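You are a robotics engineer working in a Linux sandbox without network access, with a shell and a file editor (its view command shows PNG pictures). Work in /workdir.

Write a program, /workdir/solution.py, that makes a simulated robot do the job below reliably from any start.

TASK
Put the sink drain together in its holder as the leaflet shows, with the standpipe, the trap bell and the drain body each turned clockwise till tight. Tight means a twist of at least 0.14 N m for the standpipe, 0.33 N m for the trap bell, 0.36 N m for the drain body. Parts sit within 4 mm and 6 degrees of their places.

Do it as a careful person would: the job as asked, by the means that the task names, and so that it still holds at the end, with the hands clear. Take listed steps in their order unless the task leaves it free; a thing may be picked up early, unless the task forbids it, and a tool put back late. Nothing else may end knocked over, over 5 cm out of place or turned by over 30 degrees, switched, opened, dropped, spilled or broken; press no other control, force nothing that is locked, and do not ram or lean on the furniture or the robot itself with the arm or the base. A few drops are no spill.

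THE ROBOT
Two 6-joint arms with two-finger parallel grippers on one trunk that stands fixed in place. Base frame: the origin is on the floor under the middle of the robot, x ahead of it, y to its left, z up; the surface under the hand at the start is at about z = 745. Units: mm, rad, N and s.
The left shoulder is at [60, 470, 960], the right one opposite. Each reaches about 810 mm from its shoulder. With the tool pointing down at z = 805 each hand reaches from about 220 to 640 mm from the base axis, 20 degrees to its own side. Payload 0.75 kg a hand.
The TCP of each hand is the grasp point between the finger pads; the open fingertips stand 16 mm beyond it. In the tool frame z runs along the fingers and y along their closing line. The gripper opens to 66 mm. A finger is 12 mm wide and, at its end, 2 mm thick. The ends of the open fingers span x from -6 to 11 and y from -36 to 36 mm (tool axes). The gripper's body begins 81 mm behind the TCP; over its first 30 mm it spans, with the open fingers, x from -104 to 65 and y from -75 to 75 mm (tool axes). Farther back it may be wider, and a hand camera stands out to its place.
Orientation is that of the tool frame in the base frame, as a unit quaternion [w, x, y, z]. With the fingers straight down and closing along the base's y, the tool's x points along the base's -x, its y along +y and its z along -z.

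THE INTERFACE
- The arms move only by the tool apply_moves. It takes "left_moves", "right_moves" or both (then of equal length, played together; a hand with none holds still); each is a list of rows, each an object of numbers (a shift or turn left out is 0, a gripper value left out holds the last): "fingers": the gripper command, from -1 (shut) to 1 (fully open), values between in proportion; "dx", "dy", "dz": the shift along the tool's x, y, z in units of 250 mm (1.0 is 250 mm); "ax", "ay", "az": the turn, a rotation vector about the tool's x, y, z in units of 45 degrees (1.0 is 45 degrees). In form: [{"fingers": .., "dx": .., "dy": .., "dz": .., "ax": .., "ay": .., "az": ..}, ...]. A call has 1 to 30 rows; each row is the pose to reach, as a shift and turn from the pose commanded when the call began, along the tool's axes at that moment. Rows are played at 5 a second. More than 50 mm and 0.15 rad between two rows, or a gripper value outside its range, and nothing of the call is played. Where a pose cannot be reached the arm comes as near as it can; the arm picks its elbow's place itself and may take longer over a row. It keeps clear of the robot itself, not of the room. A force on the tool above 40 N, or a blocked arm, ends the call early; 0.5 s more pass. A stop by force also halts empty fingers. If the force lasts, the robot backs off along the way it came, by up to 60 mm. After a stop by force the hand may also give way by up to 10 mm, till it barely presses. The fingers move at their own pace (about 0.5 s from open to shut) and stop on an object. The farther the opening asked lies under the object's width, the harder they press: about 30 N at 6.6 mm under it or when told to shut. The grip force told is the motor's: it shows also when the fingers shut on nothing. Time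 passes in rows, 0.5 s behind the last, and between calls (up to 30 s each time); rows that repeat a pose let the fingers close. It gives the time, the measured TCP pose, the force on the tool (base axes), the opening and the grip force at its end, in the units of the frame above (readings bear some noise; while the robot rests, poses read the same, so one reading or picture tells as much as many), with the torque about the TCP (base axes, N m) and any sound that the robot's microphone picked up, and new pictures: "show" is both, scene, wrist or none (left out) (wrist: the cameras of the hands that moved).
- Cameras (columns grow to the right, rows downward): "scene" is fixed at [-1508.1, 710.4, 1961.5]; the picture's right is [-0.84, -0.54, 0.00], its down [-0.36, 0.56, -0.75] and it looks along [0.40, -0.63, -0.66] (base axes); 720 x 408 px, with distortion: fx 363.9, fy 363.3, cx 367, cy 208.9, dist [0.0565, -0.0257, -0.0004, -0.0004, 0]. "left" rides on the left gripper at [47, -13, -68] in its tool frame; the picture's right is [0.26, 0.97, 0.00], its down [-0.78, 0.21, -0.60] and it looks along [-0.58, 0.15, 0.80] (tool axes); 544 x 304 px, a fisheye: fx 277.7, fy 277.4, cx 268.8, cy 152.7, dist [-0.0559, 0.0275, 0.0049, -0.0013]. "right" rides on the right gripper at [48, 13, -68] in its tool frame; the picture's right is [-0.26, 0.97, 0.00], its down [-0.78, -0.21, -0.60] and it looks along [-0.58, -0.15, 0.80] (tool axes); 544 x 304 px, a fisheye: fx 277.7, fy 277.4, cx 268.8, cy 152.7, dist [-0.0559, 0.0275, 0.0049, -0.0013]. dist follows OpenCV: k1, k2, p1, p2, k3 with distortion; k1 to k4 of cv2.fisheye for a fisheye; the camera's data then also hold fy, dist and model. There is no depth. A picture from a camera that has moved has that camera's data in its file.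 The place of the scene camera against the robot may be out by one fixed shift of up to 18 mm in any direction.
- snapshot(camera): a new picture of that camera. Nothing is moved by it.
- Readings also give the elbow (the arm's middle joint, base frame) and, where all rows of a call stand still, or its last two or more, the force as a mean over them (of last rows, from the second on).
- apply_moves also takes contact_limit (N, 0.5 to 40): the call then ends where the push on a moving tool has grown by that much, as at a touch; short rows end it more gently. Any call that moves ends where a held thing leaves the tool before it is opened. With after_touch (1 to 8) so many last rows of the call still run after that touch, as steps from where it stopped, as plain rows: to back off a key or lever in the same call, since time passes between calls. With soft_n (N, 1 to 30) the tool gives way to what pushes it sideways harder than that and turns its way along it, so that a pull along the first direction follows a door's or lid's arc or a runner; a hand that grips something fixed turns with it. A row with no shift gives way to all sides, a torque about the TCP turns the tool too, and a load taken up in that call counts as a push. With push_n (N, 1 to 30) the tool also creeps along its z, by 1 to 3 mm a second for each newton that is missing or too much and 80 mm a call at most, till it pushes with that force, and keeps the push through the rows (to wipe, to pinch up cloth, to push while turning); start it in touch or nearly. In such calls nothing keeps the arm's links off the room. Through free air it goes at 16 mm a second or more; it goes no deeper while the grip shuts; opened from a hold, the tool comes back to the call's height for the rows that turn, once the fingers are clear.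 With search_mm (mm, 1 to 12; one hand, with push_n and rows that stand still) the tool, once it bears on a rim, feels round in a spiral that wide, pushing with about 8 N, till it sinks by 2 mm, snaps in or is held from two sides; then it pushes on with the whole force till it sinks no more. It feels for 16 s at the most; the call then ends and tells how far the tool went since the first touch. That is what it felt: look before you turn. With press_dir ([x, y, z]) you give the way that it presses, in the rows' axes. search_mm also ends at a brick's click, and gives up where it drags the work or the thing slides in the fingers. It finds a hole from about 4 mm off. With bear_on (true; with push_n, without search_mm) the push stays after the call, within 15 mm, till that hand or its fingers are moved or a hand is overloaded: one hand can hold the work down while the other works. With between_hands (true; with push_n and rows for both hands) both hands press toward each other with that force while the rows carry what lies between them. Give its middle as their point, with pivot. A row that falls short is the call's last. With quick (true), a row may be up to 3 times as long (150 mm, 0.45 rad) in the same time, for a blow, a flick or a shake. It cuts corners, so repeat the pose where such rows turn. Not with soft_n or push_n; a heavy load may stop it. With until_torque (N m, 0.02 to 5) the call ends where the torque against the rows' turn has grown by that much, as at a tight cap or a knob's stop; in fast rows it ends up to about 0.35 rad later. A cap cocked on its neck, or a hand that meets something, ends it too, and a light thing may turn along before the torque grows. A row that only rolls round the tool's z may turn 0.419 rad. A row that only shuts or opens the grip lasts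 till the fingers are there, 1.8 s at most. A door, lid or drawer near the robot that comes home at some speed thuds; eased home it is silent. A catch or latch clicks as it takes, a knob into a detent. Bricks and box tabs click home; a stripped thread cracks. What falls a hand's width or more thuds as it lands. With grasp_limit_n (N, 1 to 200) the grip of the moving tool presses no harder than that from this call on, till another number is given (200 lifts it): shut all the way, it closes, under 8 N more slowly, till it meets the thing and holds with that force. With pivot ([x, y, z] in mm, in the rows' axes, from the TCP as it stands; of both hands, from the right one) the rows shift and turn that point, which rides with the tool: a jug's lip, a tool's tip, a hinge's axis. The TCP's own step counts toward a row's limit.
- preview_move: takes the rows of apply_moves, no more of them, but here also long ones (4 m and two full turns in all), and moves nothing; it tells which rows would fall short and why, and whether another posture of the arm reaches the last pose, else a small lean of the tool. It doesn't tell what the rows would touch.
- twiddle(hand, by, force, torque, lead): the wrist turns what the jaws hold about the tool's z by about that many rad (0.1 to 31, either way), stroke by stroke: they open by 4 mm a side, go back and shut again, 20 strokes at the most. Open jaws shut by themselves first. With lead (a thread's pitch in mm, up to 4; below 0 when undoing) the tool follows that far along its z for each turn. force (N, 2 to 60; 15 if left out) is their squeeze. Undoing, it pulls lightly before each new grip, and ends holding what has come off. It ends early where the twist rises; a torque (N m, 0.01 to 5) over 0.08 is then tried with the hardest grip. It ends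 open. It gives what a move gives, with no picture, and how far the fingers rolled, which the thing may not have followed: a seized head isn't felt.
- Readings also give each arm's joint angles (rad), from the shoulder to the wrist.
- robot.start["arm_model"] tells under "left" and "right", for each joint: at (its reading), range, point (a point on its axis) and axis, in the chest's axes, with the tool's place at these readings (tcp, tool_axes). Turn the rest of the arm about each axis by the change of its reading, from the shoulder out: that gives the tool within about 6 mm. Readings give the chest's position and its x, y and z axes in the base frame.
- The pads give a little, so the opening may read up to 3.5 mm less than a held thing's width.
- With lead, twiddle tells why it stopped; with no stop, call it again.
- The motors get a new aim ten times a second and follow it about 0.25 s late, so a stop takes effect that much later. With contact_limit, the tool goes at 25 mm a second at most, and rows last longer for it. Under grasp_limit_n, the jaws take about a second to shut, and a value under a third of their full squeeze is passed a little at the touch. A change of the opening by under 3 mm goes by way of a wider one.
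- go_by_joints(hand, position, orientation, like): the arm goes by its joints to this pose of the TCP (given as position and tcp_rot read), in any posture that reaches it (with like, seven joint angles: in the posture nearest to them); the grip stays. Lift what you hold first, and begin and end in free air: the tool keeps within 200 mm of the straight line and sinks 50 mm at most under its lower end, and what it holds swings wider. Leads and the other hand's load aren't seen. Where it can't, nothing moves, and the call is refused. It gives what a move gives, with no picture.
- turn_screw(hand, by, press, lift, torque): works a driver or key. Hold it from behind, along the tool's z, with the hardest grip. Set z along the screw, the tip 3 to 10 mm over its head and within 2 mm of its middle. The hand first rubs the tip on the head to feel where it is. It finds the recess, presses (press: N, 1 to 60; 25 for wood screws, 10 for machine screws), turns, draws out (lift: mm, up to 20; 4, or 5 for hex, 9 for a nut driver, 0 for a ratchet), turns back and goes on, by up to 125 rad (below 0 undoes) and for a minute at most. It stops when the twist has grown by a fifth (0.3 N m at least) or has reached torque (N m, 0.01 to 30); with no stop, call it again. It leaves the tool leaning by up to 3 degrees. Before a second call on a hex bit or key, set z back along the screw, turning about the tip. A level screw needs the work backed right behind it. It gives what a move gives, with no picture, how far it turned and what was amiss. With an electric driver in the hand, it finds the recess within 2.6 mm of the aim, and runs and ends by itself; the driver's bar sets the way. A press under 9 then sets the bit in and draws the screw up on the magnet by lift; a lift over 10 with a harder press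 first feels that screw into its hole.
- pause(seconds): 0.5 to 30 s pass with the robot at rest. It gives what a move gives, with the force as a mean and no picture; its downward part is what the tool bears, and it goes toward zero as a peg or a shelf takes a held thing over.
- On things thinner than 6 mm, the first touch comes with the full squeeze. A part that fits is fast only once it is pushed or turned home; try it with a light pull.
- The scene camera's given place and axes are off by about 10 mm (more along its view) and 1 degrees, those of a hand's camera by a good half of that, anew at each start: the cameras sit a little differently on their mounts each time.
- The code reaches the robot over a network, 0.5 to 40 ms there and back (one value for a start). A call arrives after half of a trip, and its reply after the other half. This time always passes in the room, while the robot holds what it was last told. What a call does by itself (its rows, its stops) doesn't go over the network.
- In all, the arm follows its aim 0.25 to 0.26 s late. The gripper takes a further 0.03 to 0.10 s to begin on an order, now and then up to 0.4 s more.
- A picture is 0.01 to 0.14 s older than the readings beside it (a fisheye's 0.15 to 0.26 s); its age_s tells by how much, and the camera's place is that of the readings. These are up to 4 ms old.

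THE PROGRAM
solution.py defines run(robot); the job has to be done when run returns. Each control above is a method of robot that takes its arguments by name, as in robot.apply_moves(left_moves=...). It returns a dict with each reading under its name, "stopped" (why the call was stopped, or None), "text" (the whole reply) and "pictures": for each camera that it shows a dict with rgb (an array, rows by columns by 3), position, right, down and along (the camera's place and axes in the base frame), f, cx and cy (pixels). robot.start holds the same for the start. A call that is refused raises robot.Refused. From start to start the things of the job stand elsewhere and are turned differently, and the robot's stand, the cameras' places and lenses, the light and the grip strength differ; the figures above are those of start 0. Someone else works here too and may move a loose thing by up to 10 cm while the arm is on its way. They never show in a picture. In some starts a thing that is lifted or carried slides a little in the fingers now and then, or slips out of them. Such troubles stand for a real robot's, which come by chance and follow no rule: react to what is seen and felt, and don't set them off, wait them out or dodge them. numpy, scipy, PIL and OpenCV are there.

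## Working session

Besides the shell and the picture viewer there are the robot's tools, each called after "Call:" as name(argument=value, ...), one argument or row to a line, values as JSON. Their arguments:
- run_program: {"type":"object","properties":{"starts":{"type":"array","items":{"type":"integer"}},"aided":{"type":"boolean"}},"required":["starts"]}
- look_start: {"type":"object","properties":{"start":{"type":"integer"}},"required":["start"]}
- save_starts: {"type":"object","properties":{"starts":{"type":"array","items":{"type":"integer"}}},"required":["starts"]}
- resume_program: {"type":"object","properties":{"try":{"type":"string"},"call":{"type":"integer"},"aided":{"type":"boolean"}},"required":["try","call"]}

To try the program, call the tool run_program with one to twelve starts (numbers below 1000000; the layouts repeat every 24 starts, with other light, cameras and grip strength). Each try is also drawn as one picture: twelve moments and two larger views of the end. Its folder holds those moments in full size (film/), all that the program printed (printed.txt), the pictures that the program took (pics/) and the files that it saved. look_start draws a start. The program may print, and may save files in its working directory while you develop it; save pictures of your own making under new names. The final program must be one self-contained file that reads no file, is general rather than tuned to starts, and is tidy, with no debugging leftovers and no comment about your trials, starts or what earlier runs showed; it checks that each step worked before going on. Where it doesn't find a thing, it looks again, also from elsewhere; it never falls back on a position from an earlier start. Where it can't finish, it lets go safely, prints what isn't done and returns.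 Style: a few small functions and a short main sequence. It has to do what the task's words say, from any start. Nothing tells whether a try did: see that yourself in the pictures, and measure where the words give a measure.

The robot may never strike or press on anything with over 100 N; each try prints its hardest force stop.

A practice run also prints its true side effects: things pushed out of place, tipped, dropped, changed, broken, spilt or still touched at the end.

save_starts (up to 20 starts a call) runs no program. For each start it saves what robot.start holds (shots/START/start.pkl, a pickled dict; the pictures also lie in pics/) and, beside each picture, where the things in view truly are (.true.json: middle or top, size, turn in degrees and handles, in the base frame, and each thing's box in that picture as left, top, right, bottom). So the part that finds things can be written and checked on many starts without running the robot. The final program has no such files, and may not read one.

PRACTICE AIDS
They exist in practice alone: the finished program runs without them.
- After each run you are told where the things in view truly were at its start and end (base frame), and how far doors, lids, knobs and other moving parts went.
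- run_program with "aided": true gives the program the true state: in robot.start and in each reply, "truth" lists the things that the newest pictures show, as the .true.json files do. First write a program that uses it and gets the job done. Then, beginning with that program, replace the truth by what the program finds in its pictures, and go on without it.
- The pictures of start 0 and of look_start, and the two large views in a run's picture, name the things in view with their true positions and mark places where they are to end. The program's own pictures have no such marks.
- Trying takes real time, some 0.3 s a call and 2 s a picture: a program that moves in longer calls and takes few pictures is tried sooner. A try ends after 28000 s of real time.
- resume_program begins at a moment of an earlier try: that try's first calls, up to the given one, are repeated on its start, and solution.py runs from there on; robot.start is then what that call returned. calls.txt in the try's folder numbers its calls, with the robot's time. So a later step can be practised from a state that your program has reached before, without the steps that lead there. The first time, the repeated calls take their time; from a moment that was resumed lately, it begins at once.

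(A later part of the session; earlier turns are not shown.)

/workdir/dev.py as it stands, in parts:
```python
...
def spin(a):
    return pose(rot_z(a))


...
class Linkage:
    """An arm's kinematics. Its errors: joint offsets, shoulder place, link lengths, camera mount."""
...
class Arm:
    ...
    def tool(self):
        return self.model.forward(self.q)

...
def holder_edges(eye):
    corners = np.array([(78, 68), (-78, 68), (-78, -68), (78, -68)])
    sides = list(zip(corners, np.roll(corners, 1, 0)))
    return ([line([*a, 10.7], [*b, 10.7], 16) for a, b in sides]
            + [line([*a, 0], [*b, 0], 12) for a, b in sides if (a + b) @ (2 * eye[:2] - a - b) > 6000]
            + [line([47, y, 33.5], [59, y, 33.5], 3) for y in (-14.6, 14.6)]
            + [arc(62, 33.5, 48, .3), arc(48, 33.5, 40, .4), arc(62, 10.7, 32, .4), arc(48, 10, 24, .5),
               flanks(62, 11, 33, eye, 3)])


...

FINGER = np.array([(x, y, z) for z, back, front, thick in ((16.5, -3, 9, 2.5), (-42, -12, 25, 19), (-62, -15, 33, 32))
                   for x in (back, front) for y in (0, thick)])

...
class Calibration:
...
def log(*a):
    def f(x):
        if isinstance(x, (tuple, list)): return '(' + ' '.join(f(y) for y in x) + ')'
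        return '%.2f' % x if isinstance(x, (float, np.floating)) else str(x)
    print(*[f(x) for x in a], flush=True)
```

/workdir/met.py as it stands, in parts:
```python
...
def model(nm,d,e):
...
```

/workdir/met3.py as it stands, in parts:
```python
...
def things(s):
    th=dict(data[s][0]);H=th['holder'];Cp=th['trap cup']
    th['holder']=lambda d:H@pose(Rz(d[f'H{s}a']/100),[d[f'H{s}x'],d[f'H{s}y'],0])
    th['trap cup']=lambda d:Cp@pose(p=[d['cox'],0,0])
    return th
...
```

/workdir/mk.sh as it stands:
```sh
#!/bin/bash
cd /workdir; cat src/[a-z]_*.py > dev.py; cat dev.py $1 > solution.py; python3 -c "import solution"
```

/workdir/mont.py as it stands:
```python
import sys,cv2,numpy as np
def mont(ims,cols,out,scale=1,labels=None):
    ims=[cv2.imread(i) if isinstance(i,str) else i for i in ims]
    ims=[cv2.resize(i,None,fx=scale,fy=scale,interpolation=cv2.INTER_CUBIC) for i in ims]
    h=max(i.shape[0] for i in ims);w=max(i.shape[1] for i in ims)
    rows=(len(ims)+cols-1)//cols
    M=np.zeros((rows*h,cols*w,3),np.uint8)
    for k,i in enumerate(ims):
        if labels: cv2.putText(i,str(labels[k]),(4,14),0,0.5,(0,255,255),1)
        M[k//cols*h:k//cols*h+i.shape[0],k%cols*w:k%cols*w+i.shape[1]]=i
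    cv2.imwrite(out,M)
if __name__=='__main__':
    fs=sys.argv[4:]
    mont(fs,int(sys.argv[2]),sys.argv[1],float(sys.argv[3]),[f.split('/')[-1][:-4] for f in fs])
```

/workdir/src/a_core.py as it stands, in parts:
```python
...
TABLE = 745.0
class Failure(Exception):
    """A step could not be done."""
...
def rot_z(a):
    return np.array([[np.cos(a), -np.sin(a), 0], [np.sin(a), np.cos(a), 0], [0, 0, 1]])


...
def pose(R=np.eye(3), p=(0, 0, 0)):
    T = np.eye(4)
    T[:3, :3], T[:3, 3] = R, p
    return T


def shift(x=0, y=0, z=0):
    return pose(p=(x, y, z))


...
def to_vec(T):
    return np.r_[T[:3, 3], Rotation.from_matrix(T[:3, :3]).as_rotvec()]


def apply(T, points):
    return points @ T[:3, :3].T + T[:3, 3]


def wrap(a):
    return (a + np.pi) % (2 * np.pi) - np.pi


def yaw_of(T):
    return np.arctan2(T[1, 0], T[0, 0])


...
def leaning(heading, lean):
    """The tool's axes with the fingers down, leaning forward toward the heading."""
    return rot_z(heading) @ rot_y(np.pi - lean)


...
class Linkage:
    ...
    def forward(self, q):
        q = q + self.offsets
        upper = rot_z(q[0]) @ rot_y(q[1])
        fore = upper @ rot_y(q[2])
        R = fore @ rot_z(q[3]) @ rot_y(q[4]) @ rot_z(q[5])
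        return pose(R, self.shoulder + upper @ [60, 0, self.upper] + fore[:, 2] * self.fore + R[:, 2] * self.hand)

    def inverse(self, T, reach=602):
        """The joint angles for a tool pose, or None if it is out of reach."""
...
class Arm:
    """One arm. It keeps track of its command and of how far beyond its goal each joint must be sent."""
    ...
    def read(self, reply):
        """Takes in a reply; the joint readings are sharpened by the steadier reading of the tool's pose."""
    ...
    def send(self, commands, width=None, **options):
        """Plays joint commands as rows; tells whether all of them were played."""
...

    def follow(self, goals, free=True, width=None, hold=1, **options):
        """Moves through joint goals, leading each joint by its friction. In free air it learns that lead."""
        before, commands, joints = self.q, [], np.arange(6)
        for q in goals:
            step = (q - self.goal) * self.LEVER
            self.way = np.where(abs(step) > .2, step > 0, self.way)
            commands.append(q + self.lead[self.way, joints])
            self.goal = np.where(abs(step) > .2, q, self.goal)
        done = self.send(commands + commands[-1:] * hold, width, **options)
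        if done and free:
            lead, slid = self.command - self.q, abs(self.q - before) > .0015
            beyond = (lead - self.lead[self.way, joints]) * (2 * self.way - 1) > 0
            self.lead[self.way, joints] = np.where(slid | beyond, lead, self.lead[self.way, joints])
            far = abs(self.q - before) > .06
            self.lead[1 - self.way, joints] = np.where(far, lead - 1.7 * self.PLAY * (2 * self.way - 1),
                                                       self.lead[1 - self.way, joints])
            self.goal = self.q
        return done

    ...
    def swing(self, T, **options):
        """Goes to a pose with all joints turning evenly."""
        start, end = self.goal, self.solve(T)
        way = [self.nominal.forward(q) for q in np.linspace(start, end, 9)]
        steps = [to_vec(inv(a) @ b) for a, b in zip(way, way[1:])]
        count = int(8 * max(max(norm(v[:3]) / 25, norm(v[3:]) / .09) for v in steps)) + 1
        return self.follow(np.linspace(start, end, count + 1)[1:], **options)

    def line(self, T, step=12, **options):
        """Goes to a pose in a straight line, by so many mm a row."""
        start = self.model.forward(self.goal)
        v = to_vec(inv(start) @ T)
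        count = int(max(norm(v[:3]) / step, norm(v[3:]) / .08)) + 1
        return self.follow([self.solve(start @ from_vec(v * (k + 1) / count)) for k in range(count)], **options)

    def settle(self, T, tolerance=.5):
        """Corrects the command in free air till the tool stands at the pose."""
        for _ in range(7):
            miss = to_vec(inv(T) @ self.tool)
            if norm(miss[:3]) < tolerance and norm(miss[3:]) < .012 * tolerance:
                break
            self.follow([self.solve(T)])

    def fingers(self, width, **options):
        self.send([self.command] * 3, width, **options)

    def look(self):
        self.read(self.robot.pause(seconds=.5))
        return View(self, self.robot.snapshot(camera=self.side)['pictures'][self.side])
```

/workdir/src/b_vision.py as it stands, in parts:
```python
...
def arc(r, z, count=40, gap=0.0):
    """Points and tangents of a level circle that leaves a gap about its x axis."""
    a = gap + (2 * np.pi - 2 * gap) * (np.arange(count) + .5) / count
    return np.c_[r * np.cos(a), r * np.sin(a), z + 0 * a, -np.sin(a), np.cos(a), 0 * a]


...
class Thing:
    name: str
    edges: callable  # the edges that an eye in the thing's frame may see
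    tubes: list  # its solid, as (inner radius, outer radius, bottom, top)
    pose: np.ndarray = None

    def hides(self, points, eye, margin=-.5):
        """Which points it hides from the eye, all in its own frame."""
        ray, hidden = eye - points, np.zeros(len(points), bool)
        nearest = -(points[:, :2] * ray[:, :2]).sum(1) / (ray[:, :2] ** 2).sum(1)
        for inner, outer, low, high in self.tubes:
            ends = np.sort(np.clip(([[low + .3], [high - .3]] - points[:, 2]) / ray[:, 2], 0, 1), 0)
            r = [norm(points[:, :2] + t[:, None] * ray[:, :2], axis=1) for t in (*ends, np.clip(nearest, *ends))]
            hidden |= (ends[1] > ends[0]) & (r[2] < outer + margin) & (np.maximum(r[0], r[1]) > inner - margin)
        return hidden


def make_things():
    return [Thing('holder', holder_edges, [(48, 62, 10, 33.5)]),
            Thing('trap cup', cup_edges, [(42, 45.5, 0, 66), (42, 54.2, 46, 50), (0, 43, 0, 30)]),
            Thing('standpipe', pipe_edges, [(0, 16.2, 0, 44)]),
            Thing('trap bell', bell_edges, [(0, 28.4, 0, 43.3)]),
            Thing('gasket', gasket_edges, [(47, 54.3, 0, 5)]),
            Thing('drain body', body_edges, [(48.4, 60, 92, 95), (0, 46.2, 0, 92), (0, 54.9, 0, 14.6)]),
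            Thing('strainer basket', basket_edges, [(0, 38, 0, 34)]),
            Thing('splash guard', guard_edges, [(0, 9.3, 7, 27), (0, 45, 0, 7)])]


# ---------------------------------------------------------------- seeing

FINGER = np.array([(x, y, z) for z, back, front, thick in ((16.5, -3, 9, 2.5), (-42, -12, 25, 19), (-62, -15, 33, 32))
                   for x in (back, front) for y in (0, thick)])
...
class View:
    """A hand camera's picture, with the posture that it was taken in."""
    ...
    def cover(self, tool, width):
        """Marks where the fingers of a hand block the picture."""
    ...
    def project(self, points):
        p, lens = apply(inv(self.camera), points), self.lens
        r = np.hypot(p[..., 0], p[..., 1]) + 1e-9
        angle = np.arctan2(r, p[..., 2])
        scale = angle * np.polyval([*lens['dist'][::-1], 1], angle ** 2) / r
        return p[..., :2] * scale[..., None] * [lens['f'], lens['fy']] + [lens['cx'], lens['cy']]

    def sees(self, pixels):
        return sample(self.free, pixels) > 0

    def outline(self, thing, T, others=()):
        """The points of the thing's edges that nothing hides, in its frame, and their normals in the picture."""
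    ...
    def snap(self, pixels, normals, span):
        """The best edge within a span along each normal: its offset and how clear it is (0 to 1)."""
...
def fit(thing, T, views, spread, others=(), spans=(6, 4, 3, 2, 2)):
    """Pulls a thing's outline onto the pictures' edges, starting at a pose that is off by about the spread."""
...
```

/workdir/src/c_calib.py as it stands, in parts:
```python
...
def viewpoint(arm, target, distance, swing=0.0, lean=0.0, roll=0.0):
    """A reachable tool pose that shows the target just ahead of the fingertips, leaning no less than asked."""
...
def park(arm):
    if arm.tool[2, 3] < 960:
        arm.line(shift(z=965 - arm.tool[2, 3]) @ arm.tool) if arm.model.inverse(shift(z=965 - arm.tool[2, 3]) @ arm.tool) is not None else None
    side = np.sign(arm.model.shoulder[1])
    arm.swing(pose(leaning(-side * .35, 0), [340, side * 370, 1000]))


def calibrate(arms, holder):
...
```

View /workdir/v/a.png

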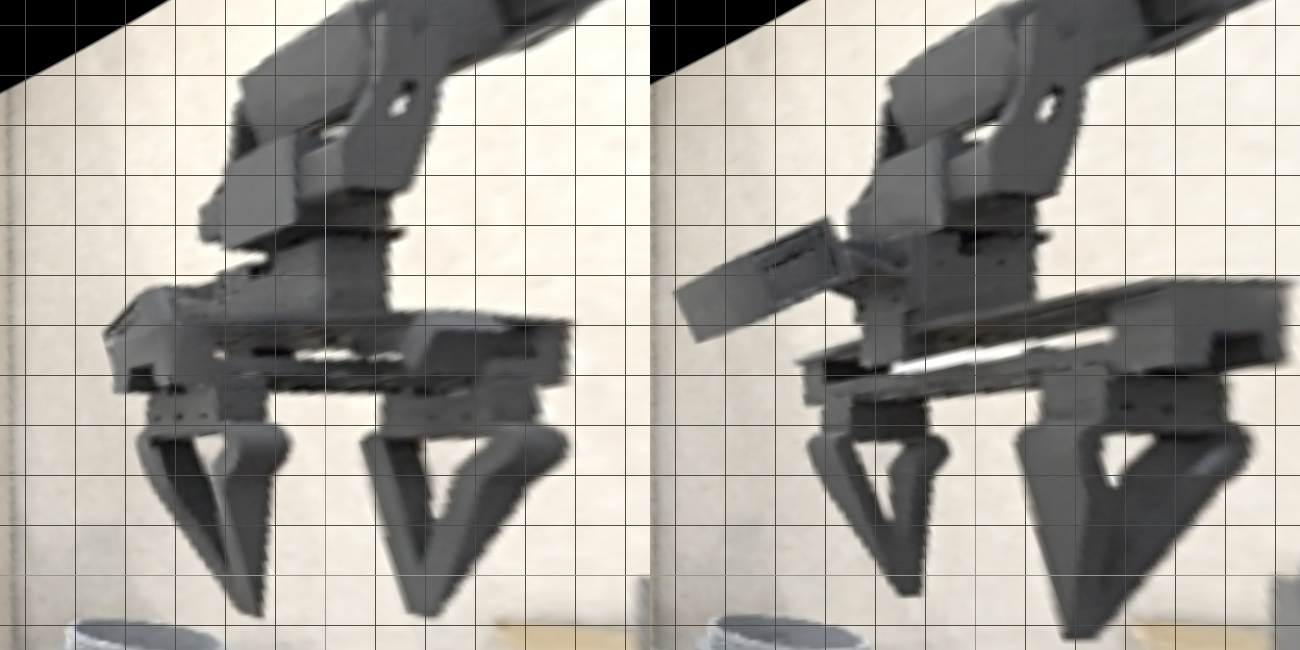

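```bash
cd /workdir
python3 - <<'E'
import re
s=open('src/a_core.py').read()
s=s.replace("""        done = self.send(commands + commands[-1:] * hold, width, **options)
        if done and free:
            lead, slid = self.command - self.q, abs(self.q - before) > .0015
""","""        rest = [self.goal + self.lead.mean(0)] if free else []  # with no load on their friction, joints don't creep
        done = self.send(commands + commands[-1:] * hold + rest, width, **options)
        if done and free:
            lead, slid = commands[-1] - self.q, abs(self.q - before) > .0015
""").replace("width=None, hold=1, **options","width=None, hold=2, **options")
s=s.replace("def settle(self, T, tolerance=.5)","def settle(self, T, tolerance=.8)").replace("range(7)","range(6)")
s=s.replace("""        self.read(self.robot.pause(seconds=.5))
        return View(self, self.robot.snapshot(camera=self.side)['pictures'][self.side])
""","""        self.send([self.command], show='wrist')
        return View(self, self.reply['pictures'][self.side])
""")
open('src/a_core.py','w').write(s)
s=open('src/b_vision.py').read()
s=s.replace("""    pose: np.ndarray = None

""","""    grip: tuple = None  # distance from its axis, height, place along the finger, width there, jaws' opening
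    seat: float = 0  # its height over the table once it is in place
    pose: np.ndarray = None

""")
a=s.index('def make_things');b=s.index('# ---------------------------------------------------------------- seeing')
s=s[:a]+'''def make_things():
    return [Thing('holder', holder_edges, [(48, 62, 10, 33.5)]),
            Thing('trap cup', cup_edges, [(42, 45.5, 0, 66), (42, 54.2, 46, 50), (0, 43, 0, 30)],
                  (43.5, 61, 9, 4, 22), 10),
            Thing('standpipe', pipe_edges, [(0, 16.2, 0, 44)], (0, 35, 5, 32, 50), 40),
            Thing('trap bell', bell_edges, [(0, 28.4, 0, 43.3)], (0, 36, 8, 57, 66), 50),
            Thing('gasket', gasket_edges, [(47, 54.3, 0, 5)], (50.6, 4, 12, 7, 24), 60),
            Thing('drain body', body_edges, [(48.4, 60, 92, 95), (0, 46.2, 0, 92), (0, 54.9, 0, 14.6)],
                  (54, 93, 8, 12, 30), 65),
            Thing('strainer basket', basket_edges, [(0, 38, 0, 34)], (0, 29, 7, 2, 22), 115),
            Thing('splash guard', guard_edges, [(0, 9.3, 7, 27), (0, 45, 0, 7)], (0, 20, 9, 18, 40), 152)]


'''+s[b:]
open('src/b_vision.py','w').write(s)
E
cat > src/d_plan.py <<'E'
# ---------------------------------------------------------------- planning

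def block(xs, ys, zs):
    return np.array([(x, y, z) for x in xs for y in ys for z in zs], float)


GRIPPER = np.vstack([block((-28, 0, 32), np.linspace(-75, 75, 9), (-76, -108)),
                     block((45, 65), (-30, -10, 10, 30), (-58, -76, -95)),
                     block((-104, -75, -50), (-22, 0, 22), (-92, -130)),
                     block((-30, 30), (-30, 30), (-140, -180, -220))])


def hand_points(width):
    finger = np.linspace(FINGER[:4], FINGER[4:8], 5).reshape(-1, 3)
    finger = np.vstack([finger, FINGER[8:]]) + [0, width / 2, 0]
    return np.vstack([GRIPPER, finger, finger * [1, -1, 1]])


def clearance(points, things):
    """The least distance from the points to the things, each taken as a solid cylinder."""
    least = 100.0
    for thing in things:
        if thing.pose is not None:
            p = apply(inv(thing.pose), points.reshape(-1, 3))
            for radius, top in BULK[thing.name]:
                least = min(least, np.maximum(norm(p[:, :2], axis=1) - radius, p[:, 2] - top).min())
    return least


BULK = {'holder': [(62, 34), (100, 11)], 'trap cup': [(54, 66), (82, 32)], 'standpipe': [(17, 44)],
        'trap bell': [(29, 58)], 'gasket': [(55, 5), (70, 0)], 'drain body': [(60, 95)],
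        'strainer basket': [(46, 36)], 'splash guard': [(46, 8), (10, 27)]}


def bearing(arm, point):
    return np.arctan2(*(point - arm.model.shoulder)[1::-1])


def grasp_pose(part, middle, heading, lean, side):
    """The tool pose that holds an upright part from a heading, on its left (1) or right (-1) rim."""
    radius, height, along = part.grip[:3]
    R = leaning(heading, lean)
    return pose(R, middle + rot_z(heading) @ [0, side * radius, height] - R @ [3, 0, along])


def raised(arm, T, z):
    """The pose lifted to a height, and drawn toward the shoulder if that is needed to reach it."""
    T = shift(z=max(0, z - T[2, 3])) @ T
    wrist = T[:3, 3] - arm.model.hand * T[:3, 2] - arm.model.shoulder
    over = max(0, norm(wrist[:2]) - np.sqrt(600 ** 2 - wrist[2] ** 2))
    return shift(*(-over * wrist[:2] / norm(wrist[:2]))) @ T


def travel(arm, T, things, load=None, width=None):
    """Goes up, across and down to a pose, as low as leaves room above the things."""
    points = hand_points(max(arm.width, width or 0))
    if load is not None:
        points = np.vstack([points, load])
    here, options = arm.model.forward(arm.goal), []
    for z in np.arange(min(here[2, 3], T[2, 3]), 1040, 15):
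        ends = raised(arm, here, z), raised(arm, T, z)
        a, b = (arm.model.inverse(end, 604.5) for end in ends)
        if a is not None and b is not None:
            swept = np.array([apply(arm.model.forward(q), points) for q in np.linspace(a, b, 25)])
            options.append((min(clearance(swept, things), swept[..., 2].min() - TABLE, 22), -z, ends))
            if options[-1][0] >= 22:
                break
    if not options:
        raise Failure(f'the {arm.side} arm finds no way to {T[:3, 3].round()}')
    start, end = max(options, key=lambda option: option[:2])[2]
    if norm(start - here) > 1:
        arm.line(start, 15)
    arm.swing(end, width=width)
    if norm(end - T) > 1:
        arm.line(T, 15)


def room(arm, T, part, things, rise):
    """How comfortable a grasp pose is: what is left of reach and of clearance; None if it is impossible."""
    above = shift(z=rise) @ T
    if arm.model.inverse(T, 601) is None or arm.model.inverse(above, 602) is None:
        return None
    points = apply(T, hand_points(part.grip[4]))
    gap = min(clearance(points, things), points[:len(GRIPPER), 2].min() - TABLE)
    spare = 602 - norm(above[:3, 3] - arm.model.hand * above[:3, 2] - arm.model.shoulder)
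    return None if gap < 3 else min(gap, 25) + .6 * min(spare, 20)


def plan_grasp(arms, part, goal, things):
    """The best way to take a part to its goal: arm, heading at the part, heading at the goal, lean, side."""
    others = [t for t in things if t is not part]
    loose = [t for t in others if t.pose is not None and norm(t.pose[:2, 3] - goal[:2, 3]) > 20]
    keyed, plans = part.name in ('trap cup', 'strainer basket'), []
    for arm in arms:
        for lean in rad(np.arange(15, 56, 5)):
            for side in (1, -1) if part.grip[0] else (0,):
                def rate(T, heading, around, rise):
                    return room(arm, grasp_pose(part, T[:3, 3], heading, lean, side), part, around, rise)
                sweep = rad(np.arange(-80, 81, 10))
                takes = bearing(arm, part.pose[:3, 3]) + sweep
                if part.name == 'strainer basket':
                    takes = yaw_of(part.pose) + np.array([0, np.pi])
                if part.name == 'gasket':
                    takes = np.array([yaw_of(part.pose) + k * np.pi / 2 + d for k in range(4) for d in rad([-12, 0, 12] if k % 2 else [-30, -15, 0, 15, 30])])
                takes = [(r - 4 * abs(wrap(h - bearing(arm, part.pose[:3, 3]))), h) for h in takes if (r := rate(part.pose, h, others, 30)) is not None]
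                if not keyed and takes:
                    takes = [max(takes)]
                for ease, take in takes:
                    puts = [take + yaw_of(goal) - yaw_of(part.pose)] if keyed else bearing(arm, goal[:3, 3]) + sweep
                    if part.name == 'strainer basket':
                        puts.append(puts[0] + np.pi)
                    for put in puts:
                        if (r := rate(goal, put, loose, 40)) is not None:
                            plans.append((ease + r - 4 * abs(wrap(put - bearing(arm, goal[:3, 3]))) - 30 * abs(lean - .45), arm, take, put, lean, side))
    if not plans:
        raise Failure(f'no hand can take the {part.name} to its place')
    return max(plans, key=lambda plan: plan[0])[1:]


E
cat > src/y_dev.py <<'E'
def draw(view, items, S=2):
    I = cv2.resize(view.lens['rgb'][:, :, ::-1], None, fx=S, fy=S, interpolation=cv2.INTER_CUBIC)
    for thing, T in items:
        p, n = view.outline(thing, T, [t for t, _ in items if t.pose is not None and t is not thing and _ is t.pose])
        if not len(p): continue
        px = view.project(apply(T, p)); ok = view.sees(px)
        if not ok.any(): continue
        off, c = view.snap(px[ok], n[ok], 2)
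        for u, o, w in zip(px[ok], off, c):
            cv2.circle(I, tuple(np.round(((u + .5) * S - .5) * 16).astype(int)), 16, (0, 255, 0) if abs(o) < 1 and w > .2 else (0, 0, 255), -1, cv2.LINE_AA, 4)
    return cv2.rotate(I, cv2.ROTATE_180)
NPIC = [0]
def show(tag, view, items):
    NPIC[0] += 1
    cv2.imwrite('d%03d_%s.jpg' % (NPIC[0], tag.replace(' ', '_')), draw(view, items))
def deg(v): return v * [1, 1, 1, 57.3, 57.3, 57.3]
def truth_pose(robot, name, reply=None):
    for t in (reply or robot.start)['truth']:
        if t['name'] == name:
            T = pose(rot_z(rad(t['yaw'])), t['centre'][:2] + [t['foot_top_z'][0]])
            return T @ shift(-14) if name == 'trap cup' else T
def save_state(arms, things, name='state.txt'):
    open(name, 'w').write(repr(pickle.dumps(([{k: v for k, v in a.__dict__.items() if k not in ('robot', 'reply')} for a in arms], [t.pose for t in things]), 2).hex()))
E
cat > m3.py <<'E'
def observe(obs, target, things, items, tag, dist=230, lean=20, swing=0):
    T = viewpoint(obs, target, dist, rad(swing), rad(lean))
    travel(obs, T, things, width=66)
    v = obs.look(); show(tag, v, items); return v
def pick(arms, part, goal, things):
    arm, take, put, lean, side = plan_grasp(arms, part, goal, things)
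    log(part.name, arm.side, np.degrees([take, put, lean]), side)
    others = [t for t in things if t is not part]
    travel(arm, viewpoint(arm, part.pose[:3, 3] + [0, 0, part.grip[1]*.7], 180, take - bearing(arm, part.pose[:3, 3]), 0.2), things, width=66)
    v = arm.look(); f = fit(part, part.pose, [v], [10, 10, 1, .004, .004, 1e-4], [t for t in others if t.pose is not None])
    log(' seen', f.quality, f.count, deg(to_vec(inv(part.pose) @ f.pose))); 
    part.pose = pose(part.pose[:3, :3], f.pose[:3, 3])
    G = grasp_pose(part, part.pose[:3, 3], take, lean, side)
    travel(arm, shift(z=25) @ G, others, width=part.grip[4]); arm.settle(shift(z=25) @ G)
    arm.line(G, 6); arm.settle(G)
    log(' at', deg(to_vec(inv(G) @ arm.tool)))
    held = inv(arm.tool) @ part.pose
    arm.fingers(0); log(' shut', arm.width, arm.reply[arm.side + '_grip_force'], deg(to_vec(inv(G) @ arm.tool)))
    arm.line(shift(z=25) @ G, 8)
    v = arm.look(); f = fit(part, arm.tool @ held, [v], [3, 3, 3, .06, .06, .001]); show('held', v, [(part, f.pose)])
    log(' held', arm.width, f.quality, f.count, deg(to_vec(inv(arm.tool @ held) @ f.pose)))
    part.pose = None
    return arm, inv(arm.tool) @ f.pose, put - take
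def run(robot):
    arms=[Arm(robot,'left'),Arm(robot,'right')];things=make_things();holder=things[0]
    calibrate(arms,holder)
    for t in things[1:]: t.pose = truth_pose(robot, t.name)
    for part in things[1:3]:
        goal = holder.pose @ shift(z=part.seat); y0 = yaw_of(part.pose)
        arm, held, turn = pick(arms, part, goal, things)
        obs = arms[1 - arms.index(arm)]
        goal = pose(rot_z(y0 + turn), goal[:3, 3]); up = 32 if part.name == 'trap cup' else 18
        load = apply(held, arc(55 if part.name == 'trap cup' else 17, 0, 12)[:, :3])
        T = shift(z=up) @ goal @ inv(held)
        travel(arm, T, things, load); arm.settle(T)
        v = arm.look(); f = fit(part, arm.tool @ held, [v], [3, 3, 3, .06, .06, .001]); show('held', v, [(part, f.pose)])
        log(' held', arm.width, f.quality, f.count, deg(to_vec(inv(arm.tool @ held) @ f.pose)))
        placed = [t for t in things[:things.index(part)]]
        w = observe(obs, goal[:3, 3] + [0, 0, 40], things, [(part, f.pose)] + [(t, t.pose) for t in placed], 'obs', 250)
        w.cover(arm.tool, arm.width)
        f2 = fit(part, arm.tool @ held, [w], [3, 3, 3, .06, .06, .001], placed)
        log(' obs', f2.quality, f2.count, deg(to_vec(inv(arm.tool @ held) @ f2.pose)))
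        held = inv(arm.tool) @ f.pose
        T = shift(z=up) @ goal @ inv(held); arm.settle(T)
        for z in range(up - 6, -14, -4):
            arm.line(shift(z=z) @ goal @ inv(held), 4, free=False, hold=1)
            log(' down', z, deg(to_vec(inv(goal) @ arm.tool @ held)), arm.reply[arm.side + '_ft_force'])
        show('down', obs.look(), [(part, arm.tool @ held)]); show('down', arm.look(), [(part, arm.tool @ held)])
        if part.name == 'standpipe': break
        arm.line(goal @ inv(held), free=False)
        arm.fingers(part.grip[4]); arm.line(shift(z=40) @ arm.tool); part.pose = goal
        park(arm); park(obs)
    save_state(arms, things)
E
./mk.sh m3.py
```

```text
(no output)
```

Call:
run_program(
  starts=[0],
  aided=true,
)

```text
start 0: the program crashed; ended at 263 s after 133 calls; force stops 0; side effects: dr pipe is still touched; picture: runs/008_start0/film.png
truly, at the start (base frame, mm): trap cup middle [439.0, 241.0, 778.0], turned -63.0 degrees; gasket middle [332.0, -247.0, 759.0], turned -71.0 degrees; strainer basket middle [485.0, -254.0, 763.0], turned -119.0 degrees; splash guard middle [289.0, -50.0, 758.0], turned 99.0 degrees; standpipe middle [438.0, -141.0, 767.0], turned 175.0 degrees; trap bell middle [295.0, 65.0, 774.0], turned -94.0 degrees; drain body middle [647.0, -311.0, 792.0], turned -16.0 degrees; gasket rest middle [332.0, -247.0, 751.0], turned -71.0 degrees; leaflet middle [716.0, 66.0, 878.0], turned -85.0 degrees; valve plate middle [361.0, -515.0, 750.0], turned -90.0 degrees; dark post middle [525.0, -555.0, 824.0], turned -90.0 degrees; pale post middle [585.0, -555.0, 827.0], turned -90.0 degrees
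truly, at the end (base frame, mm): trap cup middle [440.0, -23.0, 790.0], turned -90.0 degrees; gasket middle [332.0, -247.0, 759.0], turned -71.0 degrees; strainer basket middle [485.0, -254.0, 763.0], turned -119.0 degrees; splash guard middle [289.0, -50.0, 758.0], turned 99.0 degrees; standpipe middle [440.0, -9.0, 815.0], turned 125.0 degrees; trap bell middle [295.0, 65.0, 774.0], turned -94.0 degrees; drain body middle [647.0, -311.0, 792.0], turned -16.0 degrees; leaflet middle [716.0, 66.0, 878.0], turned -85.0 degrees; gasket rest middle [332.0, -247.0, 751.0], turned -71.0 degrees
0 [-1.52 -0.14  0.14 -0.04 -0.44  0.42]
 held 2.80 0.91 56 [-0.56  0.32 -0.34  0.33  0.71 -0.  ]
 held 2.40 0.44 56 [ 0.2  -0.64 -0.67 -0.36  0.44 -0.  ]
 obs 0.92 131 [-0.95  0.68 -4.26 -0.34  0.   -0.  ]
 down 26 [-1.64 -1.17 25.67 -0.51  0.09  0.36] (1.00 -1.40 3.00)
 down 22 [-0.75 -0.52 22.8  -0.41 -0.04  0.52] (3.80 -4.00 3.50)
 down 18 [-0.73 -0.69 17.96 -0.49  0.01  0.6 ] (-0.40 -0.40 3.50)
 down 14 [-0.62 -0.61 14.43 -0.52  0.06  0.62] (2.10 -4.00 3.10)
 down 10 [-0.85 -0.41  9.37 -0.54  0.1   0.65] (2.00 -3.40 3.50)
 down 6 [-0.88 -0.85  5.88 -0.51  0.02  0.72] (3.80 -4.50 5.50)
 down 2 [-0.45 -0.33  5.85 -0.33 -0.11  0.5 ] (-7.10 5.60 6.60)
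 down -2 [ 0.75  0.69  5.35 -0.17 -0.38  0.6 ] (-2.10 1.90 9.20)
 down -6 [ 1.48  1.6   5.42  0.08 -0.56  0.45] (-3.00 2.00 13.40)
 down -10 [ 2.23  2.43  5.16  0.36 -0.74  0.2 ] (-2.90 2.60 15.50)
standpipe right [91.   50.35 25.  ] 0
 seen 1.00 71 [-0.79  1.11  0.13 -0.09  0.01  0.  ]
 at [-0.23 -0.53 -0.29  0.12  0.04 -0.13]
 shut 31.60 28.90 [-0.26 -0.89 -0.35  0.25  0.04  0.29]
 held 31.60 0.90 49 [-0.85 -0.46  0.1  -0.67  1.19  0.  ]
 held 31.60 0.81 49 [ 0.    0.2  -0.04  0.33  0.05 -0.  ]
 obs 0.90 29 [ 0.25 -0.34  0.3   1.5   0.43  0.  ]
 down 12 [ 0.52 -0.25 12.2   0.09 -0.21 -0.21] (-1.70 -3.20 3.40)
 down 8 [ 0.87 -0.73 10.43 -0.02 -0.2  -0.18] (0.60 0.30 4.50)
 down 4 [ 0.56 -1.16  8.33 -0.17 -0.07  0.1 ] (-0.40 -0.90 8.50)
 down 0 [ 1.45 -2.81  7.8  -0.59 -0.26  0.03] (0.20 0.00 8.00)
 down -4 [ 1.52 -3.13  7.63 -0.73 -0.27  0.07] (-3.00 -4.10 13.70)
 down -8 [ 1.49 -4.09  7.27 -1.04 -0.18  0.27] (-3.40 -4.00 18.70)
 down -12 [ 1.55 -4.64  7.19 -1.21 -0.19  0.27] (-5.40 -7.70 20.40)
Traceback (most recent call last):
  File "solution.py", line 740, in run
    save_state(arms, things)
    ~~~~~~~~~~^^^^^^^^^^^^^^
  File "solution.py", line 680, in save_state
    open(name, 'w').write(repr(pickle.dumps(([{k: v for k, v in a.__dict__.items() if k not in ('robot', 'reply')} for a in arms], [t.pose for t in things]), 2).hex()))
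                               ~~~~~~~~~~~~^^^^^^^^^^^^^^^^^^^^^^^^^^^^^^^^^^^^^^^^^^^^^^^^^^^^^^^^^^^^^^^^^^^^^^^^^^^^^^^^^^^^^^^^^^^^^^^^^^^^^^^^^^^^^^^^^^^^^
_pickle.PicklingError: Can't pickle <class '<run_path>.Linkage'>: import of module '<run_path>' failed
```

```bash
cd /workdir; grep -v ^holder runs/008_start0/printed.txt | head -8 | cut -c1-200; python3 mont.py v/a.png 3 0.58 runs/008_start0/d0*.jpg; tail -3 runs/008_start0/calls.txt
```

```text
calib [439.99 -11.01 745.  ] -89.96 [[ 0.83  0.29  0.12 -0.73  0.06  0.58  0.19 -0.12  0.57  0.4   0.03 -0.15 -0.08  0.75 -0.42 -0.2   0.92  0.87]
 [ 0.94  0.42 -0.41 -0.95  0.09 -0.6  -0.18  0.13 -0.29 -0.05  0.22  0.14  0.56 -0.16  0.84 -0.52  0.41  0.06]] 0.43
trap cup left [-30.16 -57.12  25.  ] 1
 seen 0.97 132 [ 0.96 -1.02 -0.67 -0.17  0.2   0.  ]
 at [-0.22  0.35  0.22 -0.18 -0.02 -0.16]
 shut 2.80 29.90 [-1.52 -0.14  0.14 -0.04 -0.44  0.42]
 held 2.80 0.91 56 [-0.56  0.32 -0.34  0.33  0.71 -0.  ]
 held 2.40 0.44 56 [ 0.2  -0.64 -0.67 -0.36  0.44 -0.  ]
131 261.2 s apply_moves
132 261.9 s apply_moves
133 262.7 s apply_moves
```

View /workdir/v/a.png

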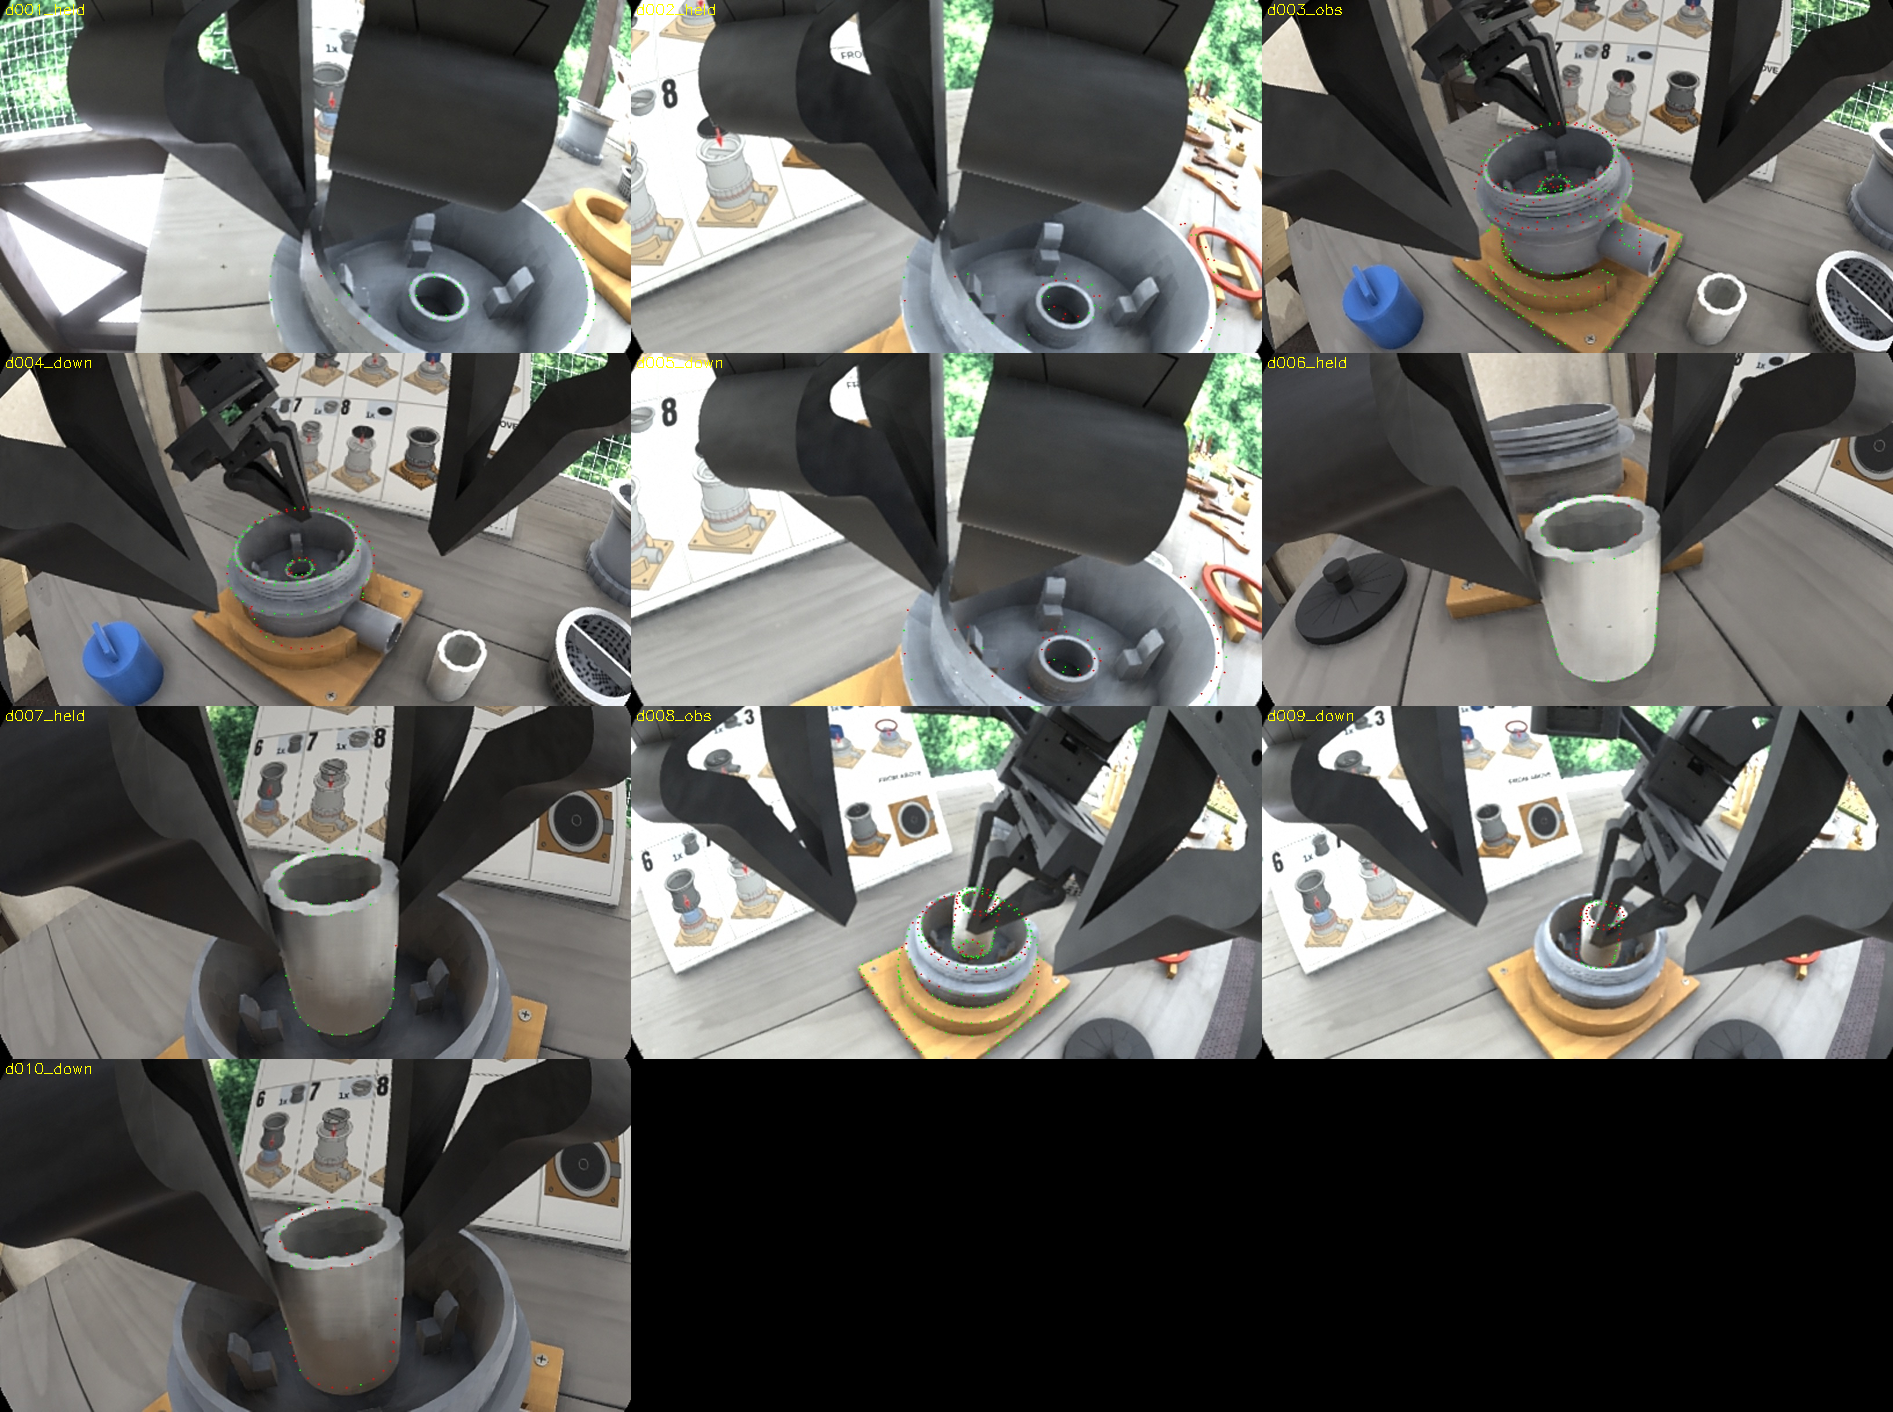

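```bash
cd /workdir
python3 - <<'E'
s=open('src/y_dev.py').read()
s=s[:s.index('def save_state')]+'''class Counting:
    def __init__(s, robot): s.r = robot; s.n = 0; s.start = robot.start; s.Refused = robot.Refused
    def __getattr__(s, k):
        f = getattr(s.r, k)
        def g(**kw):
            s.n += 1
            o = f(**kw)
            for l in o['text'].split('\\n'):
                if any(w in l for w in ('sound', 'heard', 'click', 'thud', 'crack')): log('SOUND', s.n, l)
            return o
        return g
def checkpoint(tag, arms, things, **extra):
    r = arms[0].robot
    A = [dict({k: v for k, v in a.__dict__.items() if k not in ('robot', 'reply', 'model', 'nominal')}, model=a.model.__dict__) for a in arms]
    pickle.dump((r.n, A, [t.pose for t in things], extra), open('ck_%s_%d.pkl' % (tag.replace(' ', '_'), r.n), 'wb'))
def restore(robot):
    robot.n, A, P, extra = pickle.loads(bytes.fromhex(CKPT))
    arms = []
    for d in A:
        a = Arm.__new__(Arm); a.__dict__.update(d); a.robot = robot; a.nominal = Linkage(a.side)
        a.model = Linkage(a.side); a.model.__dict__.update(d['model']); a.reply = robot.start; arms.append(a)
    things = make_things()
    for t, p in zip(things, P): t.pose = p
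    return arms, things, extra
'''
open('src/y_dev.py','w').write(s)
s=open('src/b_vision.py').read()
s=s.replace('(43.5, 61, 9, 4, 22), 10)','(43.5, 61, 9, 4, 22), 12)').replace('(0, 35, 5, 32, 50), 40)','(0, 35, 5, 32, 50), 48)').replace("arc(48, 10, 24, .5)","arc(48, 11, 24, .5)")
s=s.replace("""FINGER = np.array([(x, y, z) for z, back, front, thick in ((16.5, -3, 9, 2.5), (-42, -12, 25, 19), (-62, -15, 33, 32))
                   for x in (back, front) for y in (0, thick)])""","""FINGER = np.array([(x, y, z) for z, back, front, thick in ((16.5, -3, 9, 2.5), (-42, -12, 25, 22), (-56, -15, 33, 30))
                   for x in (back, front) for y in (0, thick)])""")
open('src/b_vision.py','w').write(s)
E
cat > mk.sh <<'E'
#!/bin/bash
cd /workdir; cat src/[a-z]_*.py > dev.py; cat dev.py $1 > solution.py
if [ -n "$2" ]; then python3 -c "print('CKPT=%r'%open('$2','rb').read().hex())" >> solution.py; else echo "CKPT=None" >> solution.py; fi
python3 -c "import solution"
E
python3 - <<'E'
s=open('/workdir/m3.py').read()
s=s[:s.index('def run')]+'''
def inhand(arm, part, held, tag='held'):
    v = arm.look(); T0 = arm.tool @ held
    fs = [fit(part, shift(z=-d) @ T0, [v], [3, 3, 3, .06, .06, .001], spans=(10, 7, 5, 4, 3, 2, 2)) for d in (0, 3, 6, 9)]
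    f = max(fs, key=lambda f: f.quality); show(tag, v, [(part, f.pose)])
    log(' held', arm.width, f.quality, f.count, deg(to_vec(inv(T0) @ f.pose)))
    return inv(arm.tool) @ f.pose
def bring(arms, part, things, up):
    holder = things[0]
    goal = holder.pose @ shift(z=part.seat); y0 = yaw_of(part.pose)
    arm, held, turn = pick(arms, part, goal, things)
    goal = pose(rot_z(y0 + turn), goal[:3, 3])
    load = apply(held, arc(BULK[part.name][0][0], 0, 12)[:, :3])
    T = shift(z=up) @ goal @ inv(held)
    travel(arm, T, things, load); arm.settle(T)
    held = inhand(arm, part, held)
    arm.settle(shift(z=up) @ goal @ inv(held))
    return arm, held, goal
def lower(arm, held, goal, up, to=-8):
    for z in range(up - 4, to - 1, -4):
        arm.line(shift(z=z) @ goal @ inv(held), 4, free=False, hold=1)
        log(' down', z, deg(to_vec(inv(goal) @ arm.tool @ held)), arm.reply[arm.side + '_ft_force'])
def twist(arm, axis):
    M = np.array(arm.reply[arm.side + '_moment']); F = np.array(arm.reply[arm.side + '_ft_force'])
    return M[2] + np.cross((arm.tool[:3, 3] - axis) / 1000, F)[2], M @ arm.tool[:3, 2]
def stroke(arm, axis, angle, step=10, sink=0):
    T0 = arm.model.forward(arm.goal); M0 = arm.tool
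    for a in np.arange(step, angle + .1, step):
        W = shift(*axis) @ spin(-rad(a)) @ shift(*-axis) @ shift(z=-sink * a / 360)
        arm.line(W @ T0, free=False, hold=1)
        D = arm.tool @ inv(W @ M0)
        log('  ', a, apply(D, axis) - axis + [0, 0, -sink * a / 360], np.degrees(to_vec(D)[3:]), twist(arm, axis), arm.reply[arm.side + '_ft_force'], arm.width)
'''
open('/workdir/exp.py','w').write(s)
E
cat > m4.py <<'E'
def run(robot):
    robot=Counting(robot)
    arms=[Arm(robot,'left'),Arm(robot,'right')];things=make_things();holder=things[0]
    calibrate(arms,holder)
    for t in things[1:]: t.pose = truth_pose(robot, t.name)
    checkpoint('calib',arms,things)
    part=things[1]
    arm,held,goal=bring(arms,part,things,32);lower(arm,held,goal,32,-4)
    arm.line(goal @ inv(held), free=False)
    arm.fingers(part.grip[4]); arm.line(shift(z=40) @ arm.tool); part.pose = goal;park(arm)
    checkpoint('cup',arms,things)
    part=things[2]
    arm,held,goal=bring(arms,part,things,12);lower(arm,held,goal,12,-4)
    checkpoint('pipe',arms,things,held=held,goal=goal)
    axis=goal[:3,3]
    stroke(arm,axis,50)
    for k in range(5):
        arm.fingers(46)
        z=(arm.tool@held)[2,3]
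        h=bearing(arm,axis)
        G=grasp_pose(part,np.r_[axis[:2],z],h+rad(60),rad(30),0)
        arm.swing(G);arm.settle(G);held=inv(arm.tool)@shift(*axis[:2],z);arm.fingers(0)
        log('stroke',k,z,robot.n)
        arm.line(shift(z=-3)@arm.tool,free=False)
        stroke(arm,axis,120,20,2)
        checkpoint('pipe',arms,things,held=held,goal=goal)
E
cat exp.py m4.py > m.py; ./mk.sh m.py
```

```text
(no output)
```

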